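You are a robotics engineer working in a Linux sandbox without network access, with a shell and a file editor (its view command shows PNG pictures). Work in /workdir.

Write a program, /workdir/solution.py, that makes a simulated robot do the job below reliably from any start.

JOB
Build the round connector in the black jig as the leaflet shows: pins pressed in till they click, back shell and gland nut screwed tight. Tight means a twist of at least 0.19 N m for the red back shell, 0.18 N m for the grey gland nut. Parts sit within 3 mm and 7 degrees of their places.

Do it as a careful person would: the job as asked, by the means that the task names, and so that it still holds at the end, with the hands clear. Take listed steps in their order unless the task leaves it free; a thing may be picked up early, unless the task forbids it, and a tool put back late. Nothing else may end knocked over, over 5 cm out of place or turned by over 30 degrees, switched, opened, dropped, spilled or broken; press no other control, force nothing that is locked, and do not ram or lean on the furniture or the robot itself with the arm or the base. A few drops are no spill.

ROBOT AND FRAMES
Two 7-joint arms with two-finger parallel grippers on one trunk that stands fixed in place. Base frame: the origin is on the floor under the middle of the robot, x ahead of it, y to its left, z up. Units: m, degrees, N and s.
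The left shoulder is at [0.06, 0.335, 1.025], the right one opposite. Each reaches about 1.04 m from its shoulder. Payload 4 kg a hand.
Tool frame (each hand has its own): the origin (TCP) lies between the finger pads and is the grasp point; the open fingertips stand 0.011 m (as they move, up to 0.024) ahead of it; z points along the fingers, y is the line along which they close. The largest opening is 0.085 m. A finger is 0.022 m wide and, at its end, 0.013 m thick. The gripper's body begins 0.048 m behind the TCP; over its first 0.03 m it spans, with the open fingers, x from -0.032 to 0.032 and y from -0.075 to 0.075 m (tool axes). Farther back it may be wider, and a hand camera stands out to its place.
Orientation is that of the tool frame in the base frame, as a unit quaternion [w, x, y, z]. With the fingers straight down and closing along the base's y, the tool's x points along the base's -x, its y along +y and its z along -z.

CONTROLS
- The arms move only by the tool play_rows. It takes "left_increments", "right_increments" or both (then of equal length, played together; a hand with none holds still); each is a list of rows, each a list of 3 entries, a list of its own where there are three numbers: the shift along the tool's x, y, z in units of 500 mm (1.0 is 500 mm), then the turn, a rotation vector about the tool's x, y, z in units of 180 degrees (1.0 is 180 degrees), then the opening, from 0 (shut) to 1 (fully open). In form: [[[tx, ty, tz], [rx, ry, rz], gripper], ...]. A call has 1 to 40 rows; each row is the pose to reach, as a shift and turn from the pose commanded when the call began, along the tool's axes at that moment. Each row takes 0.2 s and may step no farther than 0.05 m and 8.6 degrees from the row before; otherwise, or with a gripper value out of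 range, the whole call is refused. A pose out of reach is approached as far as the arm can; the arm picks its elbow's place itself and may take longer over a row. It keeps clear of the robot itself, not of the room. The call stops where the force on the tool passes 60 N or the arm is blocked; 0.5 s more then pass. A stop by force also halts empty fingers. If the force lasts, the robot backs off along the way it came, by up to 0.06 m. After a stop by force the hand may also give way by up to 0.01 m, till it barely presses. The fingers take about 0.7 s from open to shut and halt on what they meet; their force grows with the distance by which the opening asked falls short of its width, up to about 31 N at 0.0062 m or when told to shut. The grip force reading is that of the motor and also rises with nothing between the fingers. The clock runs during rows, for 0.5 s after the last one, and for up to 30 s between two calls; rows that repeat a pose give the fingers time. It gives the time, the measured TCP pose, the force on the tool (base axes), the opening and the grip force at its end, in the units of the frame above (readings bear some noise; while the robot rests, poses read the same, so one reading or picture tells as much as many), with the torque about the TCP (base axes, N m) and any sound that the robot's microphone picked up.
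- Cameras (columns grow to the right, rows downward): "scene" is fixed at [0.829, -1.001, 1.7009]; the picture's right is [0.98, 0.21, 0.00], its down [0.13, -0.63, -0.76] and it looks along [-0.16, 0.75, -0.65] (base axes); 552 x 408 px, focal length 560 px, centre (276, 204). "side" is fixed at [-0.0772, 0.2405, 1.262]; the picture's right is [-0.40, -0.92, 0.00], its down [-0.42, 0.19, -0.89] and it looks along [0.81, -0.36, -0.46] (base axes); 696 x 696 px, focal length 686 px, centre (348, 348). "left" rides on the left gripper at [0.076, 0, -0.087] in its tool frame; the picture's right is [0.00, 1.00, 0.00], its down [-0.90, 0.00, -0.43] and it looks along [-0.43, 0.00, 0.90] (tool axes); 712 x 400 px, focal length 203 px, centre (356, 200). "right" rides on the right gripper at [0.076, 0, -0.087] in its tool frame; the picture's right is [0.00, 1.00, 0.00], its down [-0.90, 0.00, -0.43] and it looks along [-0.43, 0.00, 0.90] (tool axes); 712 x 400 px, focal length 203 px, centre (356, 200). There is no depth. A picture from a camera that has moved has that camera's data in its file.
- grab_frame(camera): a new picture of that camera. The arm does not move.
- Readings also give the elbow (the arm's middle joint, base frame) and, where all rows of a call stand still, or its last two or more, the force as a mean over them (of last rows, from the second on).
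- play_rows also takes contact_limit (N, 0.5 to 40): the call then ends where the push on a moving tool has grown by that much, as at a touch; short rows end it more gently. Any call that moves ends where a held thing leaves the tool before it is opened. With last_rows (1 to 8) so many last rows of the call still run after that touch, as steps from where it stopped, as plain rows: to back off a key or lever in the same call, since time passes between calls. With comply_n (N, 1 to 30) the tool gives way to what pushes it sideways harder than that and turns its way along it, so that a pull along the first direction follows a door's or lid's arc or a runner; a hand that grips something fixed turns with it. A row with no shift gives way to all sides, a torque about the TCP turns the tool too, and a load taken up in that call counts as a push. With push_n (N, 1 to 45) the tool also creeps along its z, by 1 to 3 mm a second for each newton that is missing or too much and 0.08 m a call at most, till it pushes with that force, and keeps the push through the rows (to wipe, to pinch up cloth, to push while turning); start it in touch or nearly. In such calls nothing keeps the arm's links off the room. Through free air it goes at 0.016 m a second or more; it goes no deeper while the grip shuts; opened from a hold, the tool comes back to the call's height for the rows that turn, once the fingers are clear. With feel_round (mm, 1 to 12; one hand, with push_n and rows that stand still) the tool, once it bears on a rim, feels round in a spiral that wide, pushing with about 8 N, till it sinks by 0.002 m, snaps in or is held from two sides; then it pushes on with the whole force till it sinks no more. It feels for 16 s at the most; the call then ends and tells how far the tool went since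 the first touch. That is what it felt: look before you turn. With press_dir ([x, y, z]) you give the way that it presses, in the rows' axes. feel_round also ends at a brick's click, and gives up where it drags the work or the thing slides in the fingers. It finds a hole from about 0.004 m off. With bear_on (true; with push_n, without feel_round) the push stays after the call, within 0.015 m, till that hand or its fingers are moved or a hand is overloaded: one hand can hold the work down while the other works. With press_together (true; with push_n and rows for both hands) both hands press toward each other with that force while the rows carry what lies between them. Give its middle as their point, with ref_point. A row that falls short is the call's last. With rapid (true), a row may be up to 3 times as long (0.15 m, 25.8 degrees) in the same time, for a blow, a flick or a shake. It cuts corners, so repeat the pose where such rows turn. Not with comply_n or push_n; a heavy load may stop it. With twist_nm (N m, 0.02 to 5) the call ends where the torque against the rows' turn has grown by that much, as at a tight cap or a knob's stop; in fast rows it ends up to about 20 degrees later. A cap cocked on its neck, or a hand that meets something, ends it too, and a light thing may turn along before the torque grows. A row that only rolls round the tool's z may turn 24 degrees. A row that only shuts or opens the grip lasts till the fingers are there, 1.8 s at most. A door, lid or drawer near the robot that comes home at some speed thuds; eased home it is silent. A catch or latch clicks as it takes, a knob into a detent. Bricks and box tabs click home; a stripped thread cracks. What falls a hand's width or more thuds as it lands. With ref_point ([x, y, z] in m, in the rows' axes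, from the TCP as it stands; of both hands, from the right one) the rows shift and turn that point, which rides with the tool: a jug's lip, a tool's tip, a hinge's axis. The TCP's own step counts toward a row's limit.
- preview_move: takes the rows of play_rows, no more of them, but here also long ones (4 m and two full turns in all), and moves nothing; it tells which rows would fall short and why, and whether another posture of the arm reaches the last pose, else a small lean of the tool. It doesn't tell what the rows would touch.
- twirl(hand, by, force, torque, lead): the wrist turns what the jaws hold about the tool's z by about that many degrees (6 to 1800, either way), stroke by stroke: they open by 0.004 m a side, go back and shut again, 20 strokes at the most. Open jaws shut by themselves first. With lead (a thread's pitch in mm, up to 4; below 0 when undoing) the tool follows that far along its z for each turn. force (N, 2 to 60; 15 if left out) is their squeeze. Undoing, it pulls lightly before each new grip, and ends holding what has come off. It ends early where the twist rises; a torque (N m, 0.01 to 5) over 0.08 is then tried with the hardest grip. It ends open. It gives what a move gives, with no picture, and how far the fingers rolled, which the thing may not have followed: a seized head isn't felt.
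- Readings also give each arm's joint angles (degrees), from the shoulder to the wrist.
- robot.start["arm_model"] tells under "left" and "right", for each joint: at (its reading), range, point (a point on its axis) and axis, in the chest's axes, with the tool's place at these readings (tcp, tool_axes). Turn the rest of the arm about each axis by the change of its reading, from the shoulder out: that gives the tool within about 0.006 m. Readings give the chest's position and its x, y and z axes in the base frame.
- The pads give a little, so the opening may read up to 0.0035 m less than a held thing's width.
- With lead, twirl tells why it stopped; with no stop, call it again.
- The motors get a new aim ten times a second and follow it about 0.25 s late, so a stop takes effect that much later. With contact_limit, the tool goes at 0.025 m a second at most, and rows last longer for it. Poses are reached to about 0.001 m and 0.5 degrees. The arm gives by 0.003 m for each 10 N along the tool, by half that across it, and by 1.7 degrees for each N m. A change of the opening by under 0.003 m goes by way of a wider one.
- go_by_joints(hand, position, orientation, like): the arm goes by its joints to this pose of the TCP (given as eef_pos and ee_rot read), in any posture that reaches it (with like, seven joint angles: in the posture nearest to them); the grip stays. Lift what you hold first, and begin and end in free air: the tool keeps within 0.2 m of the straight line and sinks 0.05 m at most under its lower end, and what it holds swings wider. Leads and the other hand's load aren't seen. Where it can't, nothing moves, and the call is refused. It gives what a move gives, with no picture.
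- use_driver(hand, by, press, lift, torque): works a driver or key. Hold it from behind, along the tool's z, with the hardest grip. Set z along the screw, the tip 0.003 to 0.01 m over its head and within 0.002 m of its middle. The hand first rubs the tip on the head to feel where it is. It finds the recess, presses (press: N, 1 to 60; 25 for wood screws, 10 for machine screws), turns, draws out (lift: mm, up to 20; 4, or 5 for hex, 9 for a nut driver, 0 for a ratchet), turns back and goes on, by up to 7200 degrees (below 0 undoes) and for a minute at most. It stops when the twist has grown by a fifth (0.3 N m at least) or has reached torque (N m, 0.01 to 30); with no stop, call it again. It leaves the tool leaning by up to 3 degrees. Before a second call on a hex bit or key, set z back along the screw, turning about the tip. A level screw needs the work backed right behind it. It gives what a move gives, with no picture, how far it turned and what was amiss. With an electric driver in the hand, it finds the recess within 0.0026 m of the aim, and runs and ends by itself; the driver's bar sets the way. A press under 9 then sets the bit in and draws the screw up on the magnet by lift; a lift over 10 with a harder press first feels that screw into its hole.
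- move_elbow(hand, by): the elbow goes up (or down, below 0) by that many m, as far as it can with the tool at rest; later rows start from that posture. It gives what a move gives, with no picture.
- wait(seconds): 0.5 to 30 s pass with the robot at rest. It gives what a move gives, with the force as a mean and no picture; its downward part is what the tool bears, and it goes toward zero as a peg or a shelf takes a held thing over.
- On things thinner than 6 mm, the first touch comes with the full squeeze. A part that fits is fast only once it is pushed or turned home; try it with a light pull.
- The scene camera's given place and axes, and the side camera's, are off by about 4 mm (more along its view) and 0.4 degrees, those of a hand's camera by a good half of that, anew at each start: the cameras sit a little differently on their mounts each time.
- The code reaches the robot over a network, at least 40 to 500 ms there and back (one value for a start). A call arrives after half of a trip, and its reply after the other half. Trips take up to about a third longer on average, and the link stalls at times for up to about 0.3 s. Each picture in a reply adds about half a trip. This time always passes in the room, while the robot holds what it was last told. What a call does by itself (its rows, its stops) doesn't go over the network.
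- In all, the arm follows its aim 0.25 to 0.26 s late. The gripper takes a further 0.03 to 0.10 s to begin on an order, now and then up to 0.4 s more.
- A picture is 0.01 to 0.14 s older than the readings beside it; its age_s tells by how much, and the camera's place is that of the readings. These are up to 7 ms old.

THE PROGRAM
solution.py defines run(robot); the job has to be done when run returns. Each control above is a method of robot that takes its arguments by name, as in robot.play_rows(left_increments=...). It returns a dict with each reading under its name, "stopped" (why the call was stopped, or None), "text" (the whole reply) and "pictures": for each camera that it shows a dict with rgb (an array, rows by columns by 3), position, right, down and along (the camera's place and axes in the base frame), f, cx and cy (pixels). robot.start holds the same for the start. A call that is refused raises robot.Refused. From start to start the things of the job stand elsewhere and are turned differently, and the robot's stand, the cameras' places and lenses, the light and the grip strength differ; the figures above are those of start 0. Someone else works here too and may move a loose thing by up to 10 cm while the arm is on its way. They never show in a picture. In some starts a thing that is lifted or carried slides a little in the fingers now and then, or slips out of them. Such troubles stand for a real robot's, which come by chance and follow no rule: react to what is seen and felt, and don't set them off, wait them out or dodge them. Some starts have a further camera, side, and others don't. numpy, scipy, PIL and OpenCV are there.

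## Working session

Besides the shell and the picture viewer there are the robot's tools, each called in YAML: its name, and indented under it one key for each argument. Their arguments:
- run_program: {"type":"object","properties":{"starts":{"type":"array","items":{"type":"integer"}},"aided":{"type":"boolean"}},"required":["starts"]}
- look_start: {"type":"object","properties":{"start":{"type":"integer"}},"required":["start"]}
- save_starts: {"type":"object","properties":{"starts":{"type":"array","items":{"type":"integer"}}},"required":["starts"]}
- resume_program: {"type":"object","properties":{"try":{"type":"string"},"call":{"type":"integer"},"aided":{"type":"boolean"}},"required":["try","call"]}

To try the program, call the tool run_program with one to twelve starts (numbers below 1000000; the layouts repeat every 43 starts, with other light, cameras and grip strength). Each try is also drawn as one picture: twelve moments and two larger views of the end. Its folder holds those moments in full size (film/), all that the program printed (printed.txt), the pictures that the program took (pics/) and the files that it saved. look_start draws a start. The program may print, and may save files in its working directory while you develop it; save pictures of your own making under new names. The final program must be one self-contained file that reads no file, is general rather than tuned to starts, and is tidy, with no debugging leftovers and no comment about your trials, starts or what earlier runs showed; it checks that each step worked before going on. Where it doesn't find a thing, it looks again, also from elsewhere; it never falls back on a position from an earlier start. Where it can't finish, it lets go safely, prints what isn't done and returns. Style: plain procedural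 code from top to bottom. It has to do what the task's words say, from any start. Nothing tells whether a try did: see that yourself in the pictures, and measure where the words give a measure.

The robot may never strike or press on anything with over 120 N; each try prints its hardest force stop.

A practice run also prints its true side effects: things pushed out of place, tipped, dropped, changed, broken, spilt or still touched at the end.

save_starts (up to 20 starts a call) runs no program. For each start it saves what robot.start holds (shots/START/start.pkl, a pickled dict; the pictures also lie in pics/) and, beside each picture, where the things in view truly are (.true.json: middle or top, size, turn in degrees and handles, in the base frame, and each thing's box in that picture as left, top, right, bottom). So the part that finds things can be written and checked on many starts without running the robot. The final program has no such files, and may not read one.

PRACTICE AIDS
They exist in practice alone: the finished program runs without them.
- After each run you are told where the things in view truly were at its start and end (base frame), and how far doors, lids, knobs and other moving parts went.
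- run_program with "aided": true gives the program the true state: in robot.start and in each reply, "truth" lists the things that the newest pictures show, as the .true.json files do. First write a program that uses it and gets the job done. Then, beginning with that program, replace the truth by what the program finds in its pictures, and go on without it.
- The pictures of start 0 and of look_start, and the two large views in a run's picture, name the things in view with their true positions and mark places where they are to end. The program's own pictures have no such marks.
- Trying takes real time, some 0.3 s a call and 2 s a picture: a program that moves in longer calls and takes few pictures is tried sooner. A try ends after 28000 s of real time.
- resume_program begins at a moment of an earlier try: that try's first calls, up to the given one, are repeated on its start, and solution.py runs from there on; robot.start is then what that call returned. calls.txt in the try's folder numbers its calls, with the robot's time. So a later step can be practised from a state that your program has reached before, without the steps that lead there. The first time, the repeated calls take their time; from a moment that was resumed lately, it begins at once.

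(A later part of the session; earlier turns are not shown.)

run_program:
  starts: [0,1,2,3,5,6]
  aided: true

```text
start 0: the program ran to its end; ended at 189 s after 95 calls; force stops 0; side effects: none; picture: runs/015_start0/film.png
truly, at the start (base frame, m): flanged shell middle [0.592, 0.006, 0.759], turned -118.0 degrees; orange insert middle [0.717, -0.161, 0.753], turned -133.0 degrees; white pin spacer middle [0.716, 0.086, 0.746], turned -105.0 degrees; black rubber seal middle [0.602, -0.126, 0.751], turned -102.0 degrees; yellow clamp ring middle [0.865, -0.263, 0.746], turned -90.0 degrees; green earth pin middle [0.485, 0.104, 0.777], turned -16.0 degrees; brass pin middle [0.419, 0.122, 0.778], turned -16.0 degrees; brass pin middle [0.452, 0.113, 0.778], turned -16.0 degrees; brass pin middle [0.518, 0.095, 0.778], turned -16.0 degrees; brass pin middle [0.55, 0.085, 0.778], turned -16.0 degrees; red back shell middle [0.947, -0.182, 0.778], turned -82.0 degrees; grey gland nut middle [0.775, -0.077, 0.753], turned -3.0 degrees; pin rack middle [0.485, 0.104, 0.765], turned -16.0 degrees
truly, at the end (base frame, m): flanged shell middle [0.678, -0.028, 0.763], turned -45.0 degrees; orange insert middle [0.679, -0.027, 0.783], turned -43.0 degrees; white pin spacer middle [0.716, 0.086, 0.746], turned -105.0 degrees; black rubber seal middle [0.602, -0.126, 0.751], turned -102.0 degrees; yellow clamp ring middle [0.865, -0.263, 0.746], turned -90.0 degrees; green earth pin middle [0.721, 0.01, 0.765], turned -91.0 degrees; brass pin middle [0.419, 0.122, 0.778], turned -16.0 degrees; brass pin middle [0.452, 0.113, 0.778], turned -16.0 degrees; brass pin middle [0.518, 0.095, 0.778], turned -16.0 degrees; brass pin middle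 [0.55, 0.085, 0.778], turned -16.0 degrees; red back shell middle [0.947, -0.182, 0.778], turned -82.0 degrees; grey gland nut middle [0.775, -0.077, 0.753], turned -3.0 degrees; pin rack middle [0.485, 0.104, 0.765], turned -16.0 degrees; leaflet middle [0.816, 0.225, 0.873], turned -40.0 degrees; door middle [0.404, 0.899, 0.999], turned to 0.0 degrees (shut 0.0, open 100.0); door lever middle [0.609, 0.695, 1.021], turned to -0.0 degrees (shut 0.0, open 40.0)
truly, parts that move: door turns from 0 (shut) to 100 (open) degrees: 0 at the start, 0 to 0 on the way, 0 at the end; door lever turns from 0 (shut) to 40 (open) degrees: -0 at the start, -0 to -0 on the way, -0 at the end
earth right (486.5 101.7 822.2 y-45.0 t8.0) False
[71 148s] picked earth [-9.12 -0.17 78.99] axis [7.98 0.16]
[72 148s] held earth q 0.62 [-9.58 -0.12 79.17] axis [8.31 0.13] w 0.0113
[72 148s]        ERR [ 1.  -0.9 -1.2] tilt 0 dyaw -0.0
[74 153s] held earth q 0.44 [-36.9    0.23  66.4 ] axis [22.64 -0.07] w 0.0113
[74 153s]        ERR [-15.1 -14.8   6.2] tilt 0 dyaw -0.0
[80 162s] play_rows {'stopped': 'TOUCH z845.1'} [1.2, -0.1, 0.4] w 0.0113
[81 164s] play_rows {'push': "{'push_n': 8} z844.6"} [-2.3, -1.1, 7.8] w 0.0113
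[82 172s] play_rows {'stopped': 'stopped in row 6 (right hand): it sank and bears again, or is held from two sides; the commanded pose is now the measured one', 'the right tool went since the first touch': '[0.0059, 0.0041, -0.0422]', 'push': "{'push_n': 10, 'feel_round': 4} z802.6"} [1.8, 1.3, -0.1] w 0.0107
[82 172s] set_in earth [ 12.36   9.26 -21.87]
[89 182s] play_rows {'push': "{'push_n': 8} z823.0"} [0.0, 0.3, 0.6] w 0.0004
[92 187s] play_rows {'push': "{'push_n': 16} z819.9"} [-3.1, -2.4, 9.4] w 0.0004
[93 188s] TROUBLE the earth did not click
[93 188s] checkpoint trouble
[95 188s] {'shell': [{'centre': [0.678, -0.028, 0.763], 'yaw': -45.0, 'tilt': 0, 'foot_top_z': [0.744, 0.782]}], 'insert': [{'centre': [0.679, -0.027, 0.783], 'yaw': -43.0, 'tilt': 0, 'foot_top_z': [0.77, 0.796]}], 'spacer': [{'centre': [0.716, 0.086, 0.746], 'yaw': -105.0, 'tilt': 0, 'foot_top_z': [0.74, 0.752]}], 'seal': [{'centre': [0.602, -0.126, 0.751], 'yaw': -102.0, 'tilt': 0, 'foot_top_z': [0.74, 0.762]}], 'ring': [{'centre': [0.865, -0.263, 0.746], 'yaw': -90.0, 'tilt': 0, 'foot_top_z': [0.74, 0.752]}], 'earth': [{'centre': [0.721, 0.01, 0.765], 'yaw': -91.0, 'tilt': 45, 'foot_top_z': [0.736, 0.793]}], 'brass': [{'centre': [0.419, 0.122, 0.778], 'yaw': -16.0, 'tilt': 0, 'foot_top_z': [0.747, 0.81]}, {'centre': [0.452, 0.113, 0.778], 'yaw': -16.0, 'tilt': 0, 'foot_top_z': [0.747, 0.81]}, {'centre': [0.518, 0.095, 0.778], 'yaw': -16.0, 'tilt': 0, 'foot_top_z': [0.747, 0.81]}, {'centre': [0.55, 0.085, 0.778], 'yaw': -16.0, 'tilt': 0, 'foot_top_z': [0.747, 0.81]}], 'back': [{'centre': [0.947, -0.182, 0.778], 'yaw': -82.0, 'tilt': 0, 'foot_top_z': [0.74, 0.816]}], 'nut': [{'centre': [0.775, -0.077, 0.753], 'yaw': -3.0, 'tilt': 0, 'foot_top_z': [0.74, 0.766]}], 'rack': [{'centre': [0.485, 0.104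, 0.765], 'yaw': -16.0, 'tilt': 0, 'foot_top_z': [0.74, 0.79]}], 'leaflet': [{'centre': [0.816, 0.225, 0.873], 'yaw': -40.0, 'tilt': 0, 'foot_top_z': [0.74, 1.005]}]}

start 1: the program ran to its end; ended at 747 s after 308 calls; force stops 0; side effects: none; picture: runs/015_start1/film.png
truly, at the start (base frame, m): flanged shell middle [0.464, 0.068, 0.759], turned -1.0 degrees; orange insert middle [0.397, 0.149, 0.753], turned 161.0 degrees; white pin spacer middle [0.787, -0.242, 0.746], turned -32.0 degrees; black rubber seal middle [0.658, 0.052, 0.751], turned -175.0 degrees; yellow clamp ring middle [0.432, -0.023, 0.746], turned 88.0 degrees; green earth pin middle [0.558, 0.154, 0.777], turned -43.0 degrees; brass pin middle [0.509, 0.2, 0.778], turned -43.0 degrees; brass pin middle [0.534, 0.177, 0.778], turned -43.0 degrees; brass pin middle [0.583, 0.131, 0.778], turned -43.0 degrees; brass pin middle [0.608, 0.108, 0.778], turned -43.0 degrees; red back shell middle [0.895, -0.147, 0.778], turned 23.0 degrees; grey gland nut middle [0.703, 0.005, 0.753], turned -44.0 degrees; pin rack middle [0.558, 0.154, 0.765], turned -43.0 degrees; leaflet middle [0.816, 0.157, 0.873], turned -48.0 degrees; door lever middle [0.538, 0.695, 1.021], turned to -0.0 degrees (shut 0.0, open 40.0)
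truly, at the end (base frame, m): flanged shell middle [0.608, -0.028, 0.763], turned -44.0 degrees; orange insert middle [0.609, -0.027, 0.783], turned -41.0 degrees; white pin spacer middle [0.608, -0.028, 0.802], turned 31.0 degrees; black rubber seal middle [0.608, -0.028, 0.845], turned 171.0 degrees; yellow clamp ring middle [0.608, -0.028, 0.852], turned 111.0 degrees; green earth pin middle [0.618, -0.017, 0.783], turned -97.0 degrees; brass pin middle [0.621, -0.034, 0.785], turned -18.0 degrees; brass pin middle [0.607, -0.043, 0.785], turned -129.0 degrees; brass pin middle [0.594, -0.031, 0.785], turned 4.0 degrees; brass pin middle [0.601, -0.016, 0.785], turned -55.0 degrees; red back shell middle [0.608, -0.028, 0.808], turned 55.0 degrees; grey gland nut middle [0.608, -0.028, 0.849], turned -69.0 degrees; door lever middle [0.538, 0.695, 1.021], turned to -0.0 degrees (shut 0.0, open 40.0); door middle [0.334, 0.899, 0.999], turned to 0.0 degrees (shut 0.0, open 100.0)
truly, parts that move: door lever turns from 0 (shut) to 40 (open) degrees: -0 at the start, -0 to -0 on the way, -0 at the end; door turns from 0 (shut) to 100 (open) degrees: 0 at the start, 0 to 0 on the way, 0 at the end
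aw 0.0
[260 553s] set_in seal [ 0.2   0.39 -0.28]
[263 556s] seated seal q 0.67 off [ 0.16 -0.2   0.  ] ERR [-0.5  0.4 -0.4] tilt 0 dyaw 0.0
[263 556s] checkpoint ring
[263 556s] choose ring left (430.0 -25.0 765.7 y60.0 t0.0) False
[265 559s] look_for ring True (432.0 -22.3 739.6 y-0.0 t0.0) q 0.88
[265 559s]        ERR [ 0.   0.7 -0.4] tilt 0 dyaw -0.0
[265 559s] choose ring left (432.0 -22.3 765.7 y60.0 t0.0) False
[270 567s] picked ring [ 0.14  0.03 26.11] axis [ 0.02 -0.26]
[271 567s] held ring q 0.67 [-0.2   0.02 26.39] axis [ 0.03 -0.24] w 0.0297
[271 567s]        ERR [ 0.1  0.9 -0.5] tilt 0 dyaw 0.0
[273 570s] held ring q 0.68 [-0.28  0.07 26.48] axis [ 0.28 -0.25] w 0.0297
[273 570s]        ERR [-0.2  0.8 -0.3] tilt 0 dyaw -0.0
[279 579s] play_rows {'stopped': 'TOUCH z881.3'} [0.1, -0.3, 0.1] w 0.0297
[280 581s] play_rows {'push': "{'push_n': 8} z873.2"} [-0.5, 0.1, -0.7] w 0.0297
[280 581s] set_in ring [-0.61 -0.38  1.13]
[283 583s] seated ring q 0.81 off [-0.75 -0.15 -0.16] ERR [-0.4  0.5 -0.6] tilt 0 dyaw -0.0
[283 583s] checkpoint nut
[283 583s] choose nut left (702.5 5.0 768.0 y60.0 t0.0) False
[285 587s] look_for nut True (703.3 5.9 739.6 y-0.0 t0.0) q 0.86
[285 587s]        ERR [ 0.3  0.9 -0.2] tilt 0 dyaw -0.0
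[285 587s] choose nut left (703.3 5.9 768.0 y60.0 t0.0) False
[294 599s] picked nut [-0.15  0.   29.01] axis [-0.26 -0.02]
[295 599s] held nut q 0.82 [-0.35  0.14 29.27] axis [-0.05  0.02] w 0.0397
[295 599s]        ERR [ 0.7  1.  -0.5] tilt 0 dyaw 0.0
[297 603s] held nut q 0.89 [-0.42  0.19 29.35] axis [-0.1   0.05] w 0.0397
[297 603s]        ERR [ 0.3  0.6 -0.4] tilt 0 dyaw -0.0
[300 608s] play_rows {'stopped': 'TOUCH z873.0'} [-1.0, -0.3, -0.4] w 0.0397
[301 610s] play_rows {'push': "{'push_n': 8} z872.9"} [-1.7, 2.5, 7.3] w 0.0397
[302 627s] play_rows {'the left tool went since the first touch': '[0.004, 0.0028, -0.0028]', 'push': "{'push_n': 10, 'feel_round': 4} z870.1"} [-10.3, 1.7, 9.6] w 0.0397
[302 627s] set_in nut [4.13 2.86 5.17]
[303 688s] twirl {'fingers rolled': '800.0', 'strokes': '5'} [0.9, 0.7, -0.3] w 0.0587
[304 728s] twirl {'stopped': 'the twist at the wrist rose to the torque asked for', 'fingers rolled': '270.0', 'strokes': '4'} [0.0, -0.1, -0.7] w 0.0587
[305 740s] twirl {'stopped': 'the twist at the wrist rose to the torque asked for', 'fingers rolled': '2.0', 'strokes': '2'} [-0.4, 1.2, 0.5] w 0.0587
[307 741s] seated nut q 0.9 off [-0.46  0.12  0.03] ERR [-0.2 -0.3 -0.1] tilt 0 dyaw -0.0
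[308 747s] ALL DONE

start 2: the program ran to its end; ended at 74 s after 26 calls; force stops 0; side effects: none; picture: runs/015_start2/film.png
truly, at the start (base frame, m): flanged shell middle [0.673, -0.025, 0.759], turned -69.0 degrees; orange insert middle [0.431, 0.377, 0.753], turned -141.0 degrees; white pin spacer middle [0.839, 0.067, 0.746], turned 40.0 degrees; black rubber seal middle [0.704, 0.141, 0.751], turned -63.0 degrees; yellow clamp ring middle [0.512, 0.13, 0.746], turned 1.0 degrees; green earth pin middle [0.421, 0.219, 0.777], turned -11.0 degrees; brass pin middle [0.354, 0.232, 0.778], turned -11.0 degrees; brass pin middle [0.387, 0.225, 0.778], turned -11.0 degrees; brass pin middle [0.454, 0.212, 0.778], turned -11.0 degrees; brass pin middle [0.487, 0.205, 0.778], turned -11.0 degrees; red back shell middle [0.796, -0.033, 0.778], turned 34.0 degrees; grey gland nut middle [0.898, 0.109, 0.753], turned -96.0 degrees; leaflet middle [0.717, 0.323, 0.873], turned -48.0 degrees; pin rack middle [0.421, 0.219, 0.765], turned -11.0 degrees
truly, at the end (base frame, m): flanged shell middle [0.695, -0.029, 0.759], turned -66.0 degrees; orange insert middle [0.431, 0.377, 0.753], turned -141.0 degrees; white pin spacer middle [0.839, 0.067, 0.746], turned 40.0 degrees; black rubber seal middle [0.704, 0.141, 0.751], turned -63.0 degrees; yellow clamp ring middle [0.512, 0.13, 0.746], turned 1.0 degrees; green earth pin middle [0.421, 0.219, 0.777], turned -11.0 degrees; brass pin middle [0.354, 0.232, 0.778], turned -11.0 degrees; brass pin middle [0.387, 0.225, 0.778], turned -11.0 degrees; brass pin middle [0.454, 0.212, 0.778], turned -11.0 degrees; brass pin middle [0.487, 0.205, 0.778], turned -11.0 degrees; red back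 shell middle [0.796, -0.033, 0.778], turned 34.0 degrees; grey gland nut middle [0.898, 0.109, 0.753], turned -96.0 degrees; leaflet middle [0.717, 0.323, 0.873], turned -48.0 degrees; pin rack middle [0.421, 0.219, 0.765], turned -11.0 degrees
.2 y166.0 t0.0)', 'back': '(794.4 -32.5 739.2 y-0.0 t0.0)', 'insert': '(429.4 377.5 739.2 y-0.0 t0.0)', 'spacer': '(839.4 67.5 739.2 y-0.0 t0.0)', 'ring': '(511.9 130.0 739.2 y-0.0 t0.0)', 'shell': '(674.4 -27.5 739.2 y-0.0 t0.0)', 'nut': '(896.9 112.5 739.2 y-0.0 t0.0)', 'seal': '(704.4 140.0 739.2 y-0.0 t0.0)'}
[12 44s] checkpoint shell
[12 44s] choose shell left (674.4 -27.5 788.2 y-120.0 t0.0) False
[14 61s] look_for shell True (673.4 -25.2 739.2 y-68.9 t0.0) q 0.77
[14 61s]        ERR [ 0.4 -0.2 -0.8] tilt 0 dyaw 0.1
[14 61s] choose shell left (673.4 -25.2 788.2 y-135.0 t0.0) False
[22 71s] picked shell [-0.31  0.01 49.13] axis [ 0.26 -0.02]
[23 71s] held shell q 0.66 [-0.82 -0.1  49.72] axis [-0.16 -0.04] w 0.0501
[23 71s]        ERR [-0.7 -0.7 -1.8] tilt 0 dyaw -0.4
[24 74s] play_rows {'stopped': 'stopped in row 7 (left hand): the held thing left the tool; the commanded pose is now the measured one'} [-0.4, 0.1, -1.8] w 0.0001
[24 74s] TROUBLE the arm was stopped on its way: stopped in row 7 (left hand): the held thing left the tool; the commanded pose is now the measured one
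[24 74s] checkpoint trouble
[26 74s] {'shell': [{'centre': [0.695, -0.029, 0.759], 'yaw': -66.0, 'tilt': 0, 'foot_top_z': [0.74, 0.778]}], 'insert': [{'centre': [0.431, 0.377, 0.753], 'yaw': -141.0, 'tilt': 0, 'foot_top_z': [0.74, 0.766]}], 'spacer': [{'centre': [0.839, 0.067, 0.746], 'yaw': 40.0, 'tilt': 0, 'foot_top_z': [0.74, 0.752]}], 'seal': [{'centre': [0.704, 0.141, 0.751], 'yaw': -63.0, 'tilt': 0, 'foot_top_z': [0.74, 0.762]}], 'ring': [{'centre': [0.512, 0.13, 0.746], 'yaw': 1.0, 'tilt': 0, 'foot_top_z': [0.74, 0.752]}], 'earth': [{'centre': [0.421, 0.219, 0.777], 'yaw': -11.0, 'tilt': 0, 'foot_top_z': [0.744, 0.81]}], 'brass': [{'centre': [0.354, 0.232, 0.778], 'yaw': -11.0, 'tilt': 0, 'foot_top_z': [0.747, 0.81]}, {'centre': [0.387, 0.225, 0.778], 'yaw': -11.0, 'tilt': 0, 'foot_top_z': [0.747, 0.81]}, {'centre': [0.454, 0.212, 0.778], 'yaw': -11.0, 'tilt': 0, 'foot_top_z': [0.747, 0.81]}, {'centre': [0.487, 0.205, 0.778], 'yaw': -11.0, 'tilt': 0, 'foot_top_z': [0.747, 0.81]}], 'back': [{'centre': [0.796, -0.033, 0.778], 'yaw': 34.0, 'tilt': 0, 'foot_top_z': [0.74, 0.816]}], 'nut': [{'centre': [0.898, 0.109, 0.753], 'yaw': -96.0, 'tilt': 0, 'foot_top_z': [0.74, 0.766]}], 'leaflet': [{'centre': [0.717, 0.323, 0.873], 'yaw': -48.0, 'tilt': 0, 'foot_top_z': [0.74, 1.005]}], 'rack': [{'centre': [0.421, 0.219, 0.765], 'yaw': -11.0, 'tilt': 0, 'foot_top_z': [0.74, 0.79]}]}

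start 3: the program ran to its end; ended at 72 s after 26 calls; force stops 0; side effects: none; picture: runs/015_start3/film.png
truly, at the start (base frame, m): flanged shell middle [0.585, -0.111, 0.759], turned 79.0 degrees; orange insert middle [0.33, -0.105, 0.753], turned -5.0 degrees; white pin spacer middle [0.453, -0.569, 0.746], turned -102.0 degrees; black rubber seal middle [0.298, -0.247, 0.751], turned -137.0 degrees; yellow clamp ring middle [0.511, -0.309, 0.746], turned -30.0 degrees; green earth pin middle [0.441, -0.156, 0.777], turned -86.0 degrees; brass pin middle [0.436, -0.089, 0.778], turned -86.0 degrees; brass pin middle [0.439, -0.123, 0.778], turned -86.0 degrees; brass pin middle [0.444, -0.19, 0.778], turned -86.0 degrees; brass pin middle [0.447, -0.224, 0.778], turned -86.0 degrees; red back shell middle [0.496, -0.465, 0.778], turned -74.0 degrees; grey gland nut middle [0.363, -0.48, 0.753], turned -137.0 degrees; leaflet middle [0.688, -0.418, 0.873], turned -93.0 degrees; pin rack middle [0.441, -0.156, 0.765], turned -86.0 degrees; door lever middle [0.872, 0.211, 1.021], turned to -0.0 degrees (shut 0.0, open 40.0)
truly, at the end (base frame, m): flanged shell middle [0.569, -0.126, 0.759], turned 77.0 degrees; orange insert middle [0.33, -0.105, 0.753], turned -5.0 degrees; white pin spacer middle [0.453, -0.569, 0.746], turned -102.0 degrees; black rubber seal middle [0.298, -0.247, 0.751], turned -137.0 degrees; yellow clamp ring middle [0.511, -0.309, 0.746], turned -30.0 degrees; green earth pin middle [0.441, -0.156, 0.777], turned -86.0 degrees; brass pin middle [0.436, -0.089, 0.778], turned -86.0 degrees; brass pin middle [0.439, -0.123, 0.778], turned -86.0 degrees; brass pin middle [0.444, -0.19, 0.778], turned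 -86.0 degrees; brass pin middle [0.447, -0.224, 0.778], turned -86.0 degrees; red back shell middle [0.496, -0.465, 0.778], turned -74.0 degrees; grey gland nut middle [0.363, -0.48, 0.753], turned -137.0 degrees; pin rack middle [0.441, -0.156, 0.765], turned -86.0 degrees; leaflet middle [0.688, -0.418, 0.873], turned -93.0 degrees
truly, parts that move: door lever turns from 0 (shut) to 40 (open) degrees: -0 at the start, -0 to -0 on the way, -0 at the end
.0 t0.0)', 'shell': '(585.0 -110.0 745.0 y-0.0 t0.0)', 'nut': '(362.5 -480.0 745.0 y-0.0 t0.0)', 'seal': '(297.5 -250.0 745.0 y-0.0 t0.0)'}
[11 38s] calibrated right (410.1 -350.0 747.4 y-90.4 t0.0) [-1.4   2.38 -5.65  1.81  2.36  5.9 ] 0.9
[11 38s] survey 0.7473850652425418 {'leaflet': '(690.0 -417.5 747.4 y-93.0 t0.0)', 'jig': '(410.1 -350.0 747.4 y-90.4 t0.0)', 'rack': '(440.0 -160.0 747.4 y94.0 t0.0)', 'earth': '(440.0 -160.0 751.4 y94.0 t0.0)', 'back': '(495.0 -467.5 747.4 y-0.0 t0.0)', 'insert': '(330.0 -110.0 747.4 y-0.0 t0.0)', 'spacer': '(450.0 -570.0 747.4 y-0.0 t0.0)', 'ring': '(510.0 -310.0 747.4 y-0.0 t0.0)', 'shell': '(585.0 -107.5 747.4 y-0.0 t0.0)', 'nut': '(362.5 -480.0 747.4 y-0.0 t0.0)', 'seal': '(297.5 -247.5 747.4 y-0.0 t0.0)'}
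[11 38s] checkpoint shell
[11 38s] choose shell right (585.0 -107.5 796.4 y-45.0 t0.0) False
[13 55s] look_for shell True (584.9 -111.1 747.4 y78.7 t0.0) q 0.7
[13 55s]        ERR [-0.1 -0.1  7.4] tilt 0 dyaw -0.3
[13 55s] choose shell right (584.9 -111.1 796.4 y-45.0 t0.0) False
[24 72s] TROUBLE the fingers missed the shell
[24 72s] checkpoint trouble
[26 72s] {'shell': [{'centre': [0.569, -0.126, 0.759], 'yaw': 77.0, 'tilt': 0, 'foot_top_z': [0.74, 0.778]}], 'insert': [{'centre': [0.33, -0.105, 0.753], 'yaw': -5.0, 'tilt': 0, 'foot_top_z': [0.74, 0.766]}], 'spacer': [{'centre': [0.453, -0.569, 0.746], 'yaw': -102.0, 'tilt': 0, 'foot_top_z': [0.74, 0.752]}], 'seal': [{'centre': [0.298, -0.247, 0.751], 'yaw': -137.0, 'tilt': 0, 'foot_top_z': [0.74, 0.762]}], 'ring': [{'centre': [0.511, -0.309, 0.746], 'yaw': -30.0, 'tilt': 0, 'foot_top_z': [0.74, 0.752]}], 'earth': [{'centre': [0.441, -0.156, 0.777], 'yaw': -86.0, 'tilt': 0, 'foot_top_z': [0.744, 0.81]}], 'brass': [{'centre': [0.436, -0.089, 0.778], 'yaw': -86.0, 'tilt': 0, 'foot_top_z': [0.747, 0.81]}, {'centre': [0.439, -0.123, 0.778], 'yaw': -86.0, 'tilt': 0, 'foot_top_z': [0.747, 0.81]}, {'centre': [0.444, -0.19, 0.778], 'yaw': -86.0, 'tilt': 0, 'foot_top_z': [0.747, 0.81]}, {'centre': [0.447, -0.224, 0.778], 'yaw': -86.0, 'tilt': 0, 'foot_top_z': [0.747, 0.81]}], 'back': [{'centre': [0.496, -0.465, 0.778], 'yaw': -74.0, 'tilt': 0, 'foot_top_z': [0.74, 0.816]}], 'nut': [{'centre': [0.363, -0.48, 0.753], 'yaw': -137.0, 'tilt': 0, 'foot_top_z': [0.74, 0.766]}], 'leaflet': [{'centre': [0.688, -0.418, 0.873], 'yaw': -93.0, 'tilt': 0, 'foot_top_z': [0.74, 1.005]}], 'rack': [{'centre': [0.441, -0.156, 0.765], 'yaw': -86.0, 'tilt': 0, 'foot_top_z': [0.74, 0.79]}]}

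start 5: the program ran to its end; ended at 223 s after 100 calls; force stops 0; side effects: pc pin0 is still touched; picture: runs/015_start5/film.png
truly, at the start (base frame, m): flanged shell middle [0.486, -0.113, 0.759], turned -128.0 degrees; orange insert middle [0.573, 0.123, 0.753], turned -131.0 degrees; white pin spacer middle [0.894, -0.143, 0.746], turned 96.0 degrees; black rubber seal middle [0.614, -0.25, 0.751], turned 161.0 degrees; yellow clamp ring middle [0.789, -0.137, 0.746], turned 175.0 degrees; green earth pin middle [0.419, 0.08, 0.777], turned -50.0 degrees; brass pin middle [0.375, 0.132, 0.778], turned -50.0 degrees; brass pin middle [0.397, 0.106, 0.778], turned -50.0 degrees; brass pin middle [0.441, 0.054, 0.778], turned -50.0 degrees; brass pin middle [0.463, 0.029, 0.778], turned -50.0 degrees; red back shell middle [0.702, -0.27, 0.778], turned -97.0 degrees; grey gland nut middle [0.705, -0.11, 0.753], turned -157.0 degrees; pin rack middle [0.419, 0.08, 0.765], turned -50.0 degrees; leaflet middle [0.763, 0.14, 0.873], turned -46.0 degrees
truly, at the end (base frame, m): flanged shell middle [0.573, -0.063, 0.763], turned -45.0 degrees; orange insert middle [0.574, -0.062, 0.783], turned -44.0 degrees; white pin spacer middle [0.894, -0.143, 0.746], turned 96.0 degrees; black rubber seal middle [0.614, -0.25, 0.751], turned 161.0 degrees; yellow clamp ring middle [0.789, -0.137, 0.746], turned 175.0 degrees; green earth pin middle [0.583, -0.052, 0.783], turned -93.0 degrees; brass pin middle [0.375, 0.132, 0.778], turned -50.0 degrees; brass pin middle [0.397, 0.106, 0.778], turned -50.0 degrees; brass pin middle [0.441, 0.054, 0.778], turned -50.0 degrees; brass pin middle [0.463, 0.029, 0.778], turned -50.0 degrees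; red back shell middle [0.702, -0.27, 0.778], turned -97.0 degrees; grey gland nut middle [0.705, -0.11, 0.753], turned -157.0 degrees; pin rack middle [0.419, 0.08, 0.765], turned -50.0 degrees; door lever middle [0.503, 0.66, 1.021], turned to -0.0 degrees (shut 0.0, open 40.0); leaflet middle [0.763, 0.14, 0.873], turned -46.0 degrees; door middle [0.298, 0.864, 0.999], turned to 0.0 degrees (shut 0.0, open 100.0)
truly, parts that move: door lever turns from 0 (shut) to 40 (open) degrees: -0 at the start, -0 to -0 on the way, -0 at the end; door turns from 0 (shut) to 100 (open) degrees: 0 at the start, 0 to 0 on the way, 0 at the end
0024, -0.004]', 'push': "{'push_n': 10, 'feel_round': 4} z869.1"} [-1.2, 2.5, 6.7] w 0.0114
[76 185s] held earth q 0.44 [-2.75  0.45 80.27] axis [-1.58 -0.44] w 0.0114
[76 185s]        ERR [-2.8 -3.9 -7.4] tilt 3 dyaw 0.0
[81 193s] play_rows {'stopped': 'TOUCH z869.0'} [-0.1, -0.3, 0.3] w 0.0114
[82 195s] play_rows {'push': "{'push_n': 8} z852.7"} [0.1, -1.0, -0.6] w 0.0114
[83 199s] play_rows {'stopped': 'stopped in row 6 (right hand): it sank and bears again, or is held from two sides; the commanded pose is now the measured one', 'the right tool went since the first touch': '[-0.0004, -0.0005, -0.0007]', 'heard': 'snap', 'push': "{'push_n': 10, 'feel_round': 5} z824.0"} [-0.5, -1.2, 0.5] w 0.0114
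[83 199s] set_in earth [-1.72 -0.93 -5.08]
[89 208s] play_rows {'stopped': 'TOUCH z840.0'} [0.5, -0.5, 1.3] w 0.0
[90 210s] play_rows {'push': "{'push_n': 8} z839.7"} [-2.0, -1.8, 9.6] w 0.0
[96 218s] play_rows {'stopped': 'TOUCH z839.9'} [-0.3, 0.3, 0.0] w 0.0
[97 220s] play_rows {'push': "{'push_n': 16} z839.7"} [-3.5, -1.6, 15.5] w 0.0
[98 221s] TROUBLE the earth did not click
[98 221s] checkpoint trouble
[100 221s] {'shell': [{'centre': [0.573, -0.063, 0.763], 'yaw': -45.0, 'tilt': 0, 'foot_top_z': [0.744, 0.782]}], 'insert': [{'centre': [0.574, -0.062, 0.783], 'yaw': -44.0, 'tilt': 0, 'foot_top_z': [0.77, 0.796]}], 'spacer': [{'centre': [0.894, -0.143, 0.746], 'yaw': 96.0, 'tilt': 0, 'foot_top_z': [0.74, 0.752]}], 'seal': [{'centre': [0.614, -0.25, 0.751], 'yaw': 161.0, 'tilt': 0, 'foot_top_z': [0.74, 0.762]}], 'ring': [{'centre': [0.789, -0.137, 0.746], 'yaw': 175.0, 'tilt': 0, 'foot_top_z': [0.74, 0.752]}], 'earth': [{'centre': [0.583, -0.052, 0.783], 'yaw': -93.0, 'tilt': 1, 'foot_top_z': [0.75, 0.816]}], 'brass': [{'centre': [0.375, 0.132, 0.778], 'yaw': -50.0, 'tilt': 0, 'foot_top_z': [0.747, 0.81]}, {'centre': [0.397, 0.106, 0.778], 'yaw': -50.0, 'tilt': 0, 'foot_top_z': [0.747, 0.81]}, {'centre': [0.441, 0.054, 0.778], 'yaw': -50.0, 'tilt': 0, 'foot_top_z': [0.747, 0.81]}, {'centre': [0.463, 0.029, 0.778], 'yaw': -50.0, 'tilt': 0, 'foot_top_z': [0.747, 0.81]}], 'back': [{'centre': [0.702, -0.27, 0.778], 'yaw': -97.0, 'tilt': 0, 'foot_top_z': [0.74, 0.816]}], 'nut': [{'centre': [0.705, -0.11, 0.753], 'yaw': -157.0, 'tilt': 0, 'foot_top_z': [0.74, 0.766]}], 'rack': [{'centre': [0.419, 0.08, 0.765], 'yaw': -50.0, 'tilt': 0, 'foot_top_z': [0.74, 0.79]}], 'leaflet': [{'centre': [0.763, 0.14, 0.873], 'yaw': -46.0, 'tilt': 0, 'foot_top_z': [0.74, 1.005]}]}

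start 6: the program ran to its end; ended at 98 s after 37 calls; force stops 0; side effects: none; picture: runs/015_start6/film.png
truly, at the start (base frame, m): flanged shell middle [0.459, 0.006, 0.759], turned 139.0 degrees; orange insert middle [0.571, -0.097, 0.753], turned -55.0 degrees; white pin spacer middle [0.63, 0.004, 0.746], turned -151.0 degrees; black rubber seal middle [0.792, -0.012, 0.751], turned 135.0 degrees; yellow clamp ring middle [0.669, 0.164, 0.746], turned -94.0 degrees; green earth pin middle [0.362, 0.192, 0.777], turned -42.0 degrees; brass pin middle [0.312, 0.237, 0.778], turned -42.0 degrees; brass pin middle [0.337, 0.214, 0.778], turned -42.0 degrees; brass pin middle [0.387, 0.169, 0.778], turned -42.0 degrees; brass pin middle [0.413, 0.146, 0.778], turned -42.0 degrees; red back shell middle [0.785, -0.12, 0.778], turned 100.0 degrees; grey gland nut middle [0.653, -0.142, 0.753], turned -85.0 degrees; pin rack middle [0.362, 0.192, 0.765], turned -42.0 degrees; leaflet middle [0.802, 0.256, 0.873], turned -42.0 degrees
truly, at the end (base frame, m): flanged shell middle [0.573, 0.077, 0.763], turned -45.0 degrees; orange insert middle [0.628, -0.098, 0.753], turned -43.0 degrees; white pin spacer middle [0.63, 0.004, 0.746], turned -151.0 degrees; black rubber seal middle [0.792, -0.012, 0.751], turned 135.0 degrees; yellow clamp ring middle [0.669, 0.164, 0.746], turned -94.0 degrees; green earth pin middle [0.362, 0.192, 0.777], turned -42.0 degrees; brass pin middle [0.312, 0.237, 0.778], turned -42.0 degrees; brass pin middle [0.337, 0.214, 0.778], turned -42.0 degrees; brass pin middle [0.387, 0.169, 0.778], turned -42.0 degrees; brass pin middle [0.413, 0.146, 0.778], turned -42.0 degrees; red back shell middle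 [0.785, -0.12, 0.778], turned 100.0 degrees; grey gland nut middle [0.653, -0.142, 0.753], turned -85.0 degrees; door lever middle [0.503, 0.801, 1.021], turned to -0.0 degrees (shut 0.0, open 40.0); pin rack middle [0.362, 0.192, 0.765], turned -42.0 degrees; leaflet middle [0.802, 0.256, 0.873], turned -42.0 degrees; door middle [0.298, 1.006, 0.999], turned to 0.0 degrees (shut 0.0, open 100.0)
truly, parts that move: door lever turns from 0 (shut) to 40 (open) degrees: -0 at the start, -0 to -0 on the way, -0 at the end; door turns from 0 (shut) to 100 (open) degrees: 0 at the start, 0 to 0 on the way, 0 at the end
alse
[13 57s] look_for shell True (458.7 5.6 738.9 y138.5 t0.0) q 0.72
[13 57s]        ERR [-0.3 -0.4 -1.1] tilt 0 dyaw -0.5
[13 57s] choose shell right (458.7 5.6 787.9 y150.0 t0.0) False
[15 61s] look_for shell True (458.5 5.6 738.9 y138.5 t0.0) q 0.7
[15 61s]        ERR [-0.5 -0.4 -1.1] tilt 0 dyaw -0.5
[15 61s] choose shell right (458.5 5.6 787.9 y150.0 t0.0) False
[24 75s] picked shell [-0.08  0.13 50.35] axis [ 0.41 -0.23]
[25 75s] held shell q 0.71 [-0.57  0.13 50.65] axis [ 0.28 -0.26] w 0.0505
[25 75s]        ERR [-1.2  0.5 -0.6] tilt 0 dyaw -0.4
[27 82s] held shell q 0.68 [-0.38  0.16 50.61] axis [ 0.28 -0.29] w 0.0505
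[27 82s]        ERR [ 1.1 -0.7 -1.4] tilt 0 dyaw -0.2
[30 88s] set_in shell [ 0.82 -1.1  -0.35]
[33 91s] seated shell q 0.81 off [-0.2  -0.77  0.32] ERR [-0.4  0.  -0.7] tilt 0 dyaw -0.3
[33 91s] checkpoint insert
[33 91s] choose insert right (570.0 -100.0 776.8 y-45.0 t0.0) False
[35 94s] look_for insert False (570.0 -100.0 738.9 y-0.0 t0.0) q 0.39
[35 94s]        ERR [-58.   -0.2  -1.1] tilt 0 dyaw 43.0
[35 94s] TROUBLE the insert is not where it was
[35 94s] checkpoint trouble
[37 94s] {'shell': [{'centre': [0.573, 0.077, 0.763], 'yaw': -45.0, 'tilt': 0, 'foot_top_z': [0.744, 0.782]}], 'insert': [{'centre': [0.628, -0.098, 0.753], 'yaw': -43.0, 'tilt': 0, 'foot_top_z': [0.74, 0.766]}], 'spacer': [{'centre': [0.63, 0.004, 0.746], 'yaw': -151.0, 'tilt': 0, 'foot_top_z': [0.74, 0.752]}], 'seal': [{'centre': [0.792, -0.012, 0.751], 'yaw': 135.0, 'tilt': 0, 'foot_top_z': [0.74, 0.762]}], 'ring': [{'centre': [0.669, 0.164, 0.746], 'yaw': -94.0, 'tilt': 0, 'foot_top_z': [0.74, 0.752]}], 'earth': [{'centre': [0.362, 0.192, 0.777], 'yaw': -42.0, 'tilt': 0, 'foot_top_z': [0.744, 0.81]}], 'brass': [{'centre': [0.312, 0.237, 0.778], 'yaw': -42.0, 'tilt': 0, 'foot_top_z': [0.747, 0.81]}, {'centre': [0.337, 0.214, 0.778], 'yaw': -42.0, 'tilt': 0, 'foot_top_z': [0.747, 0.81]}, {'centre': [0.387, 0.169, 0.778], 'yaw': -42.0, 'tilt': 0, 'foot_top_z': [0.747, 0.81]}, {'centre': [0.413, 0.146, 0.778], 'yaw': -42.0, 'tilt': 0, 'foot_top_z': [0.747, 0.81]}], 'back': [{'centre': [0.785, -0.12, 0.778], 'yaw': 100.0, 'tilt': 0, 'foot_top_z': [0.74, 0.816]}], 'nut': [{'centre': [0.653, -0.142, 0.753], 'yaw': -85.0, 'tilt': 0, 'foot_top_z': [0.74, 0.766]}], 'rack': [{'centre': [0.362, 0.192, 0.765], 'yaw': -42.0, 'tilt': 0, 'foot_top_z': [0.74, 0.79]}], 'leaflet': [{'centre': [0.802, 0.256, 0.873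], 'yaw': -42.0, 'tilt': 0, 'foot_top_z': [0.74, 1.005]}]}
```

```bash
cd /workdir; ls runs
```

```text
003_start4
004_start4
005_start4
006_start4
007_start4
008_start4
009_start4
010_start4
011_start4
012_start4
013_start4
014_start4
015_start0
015_start1
015_start2
015_start3
015_start5
015_start6
```

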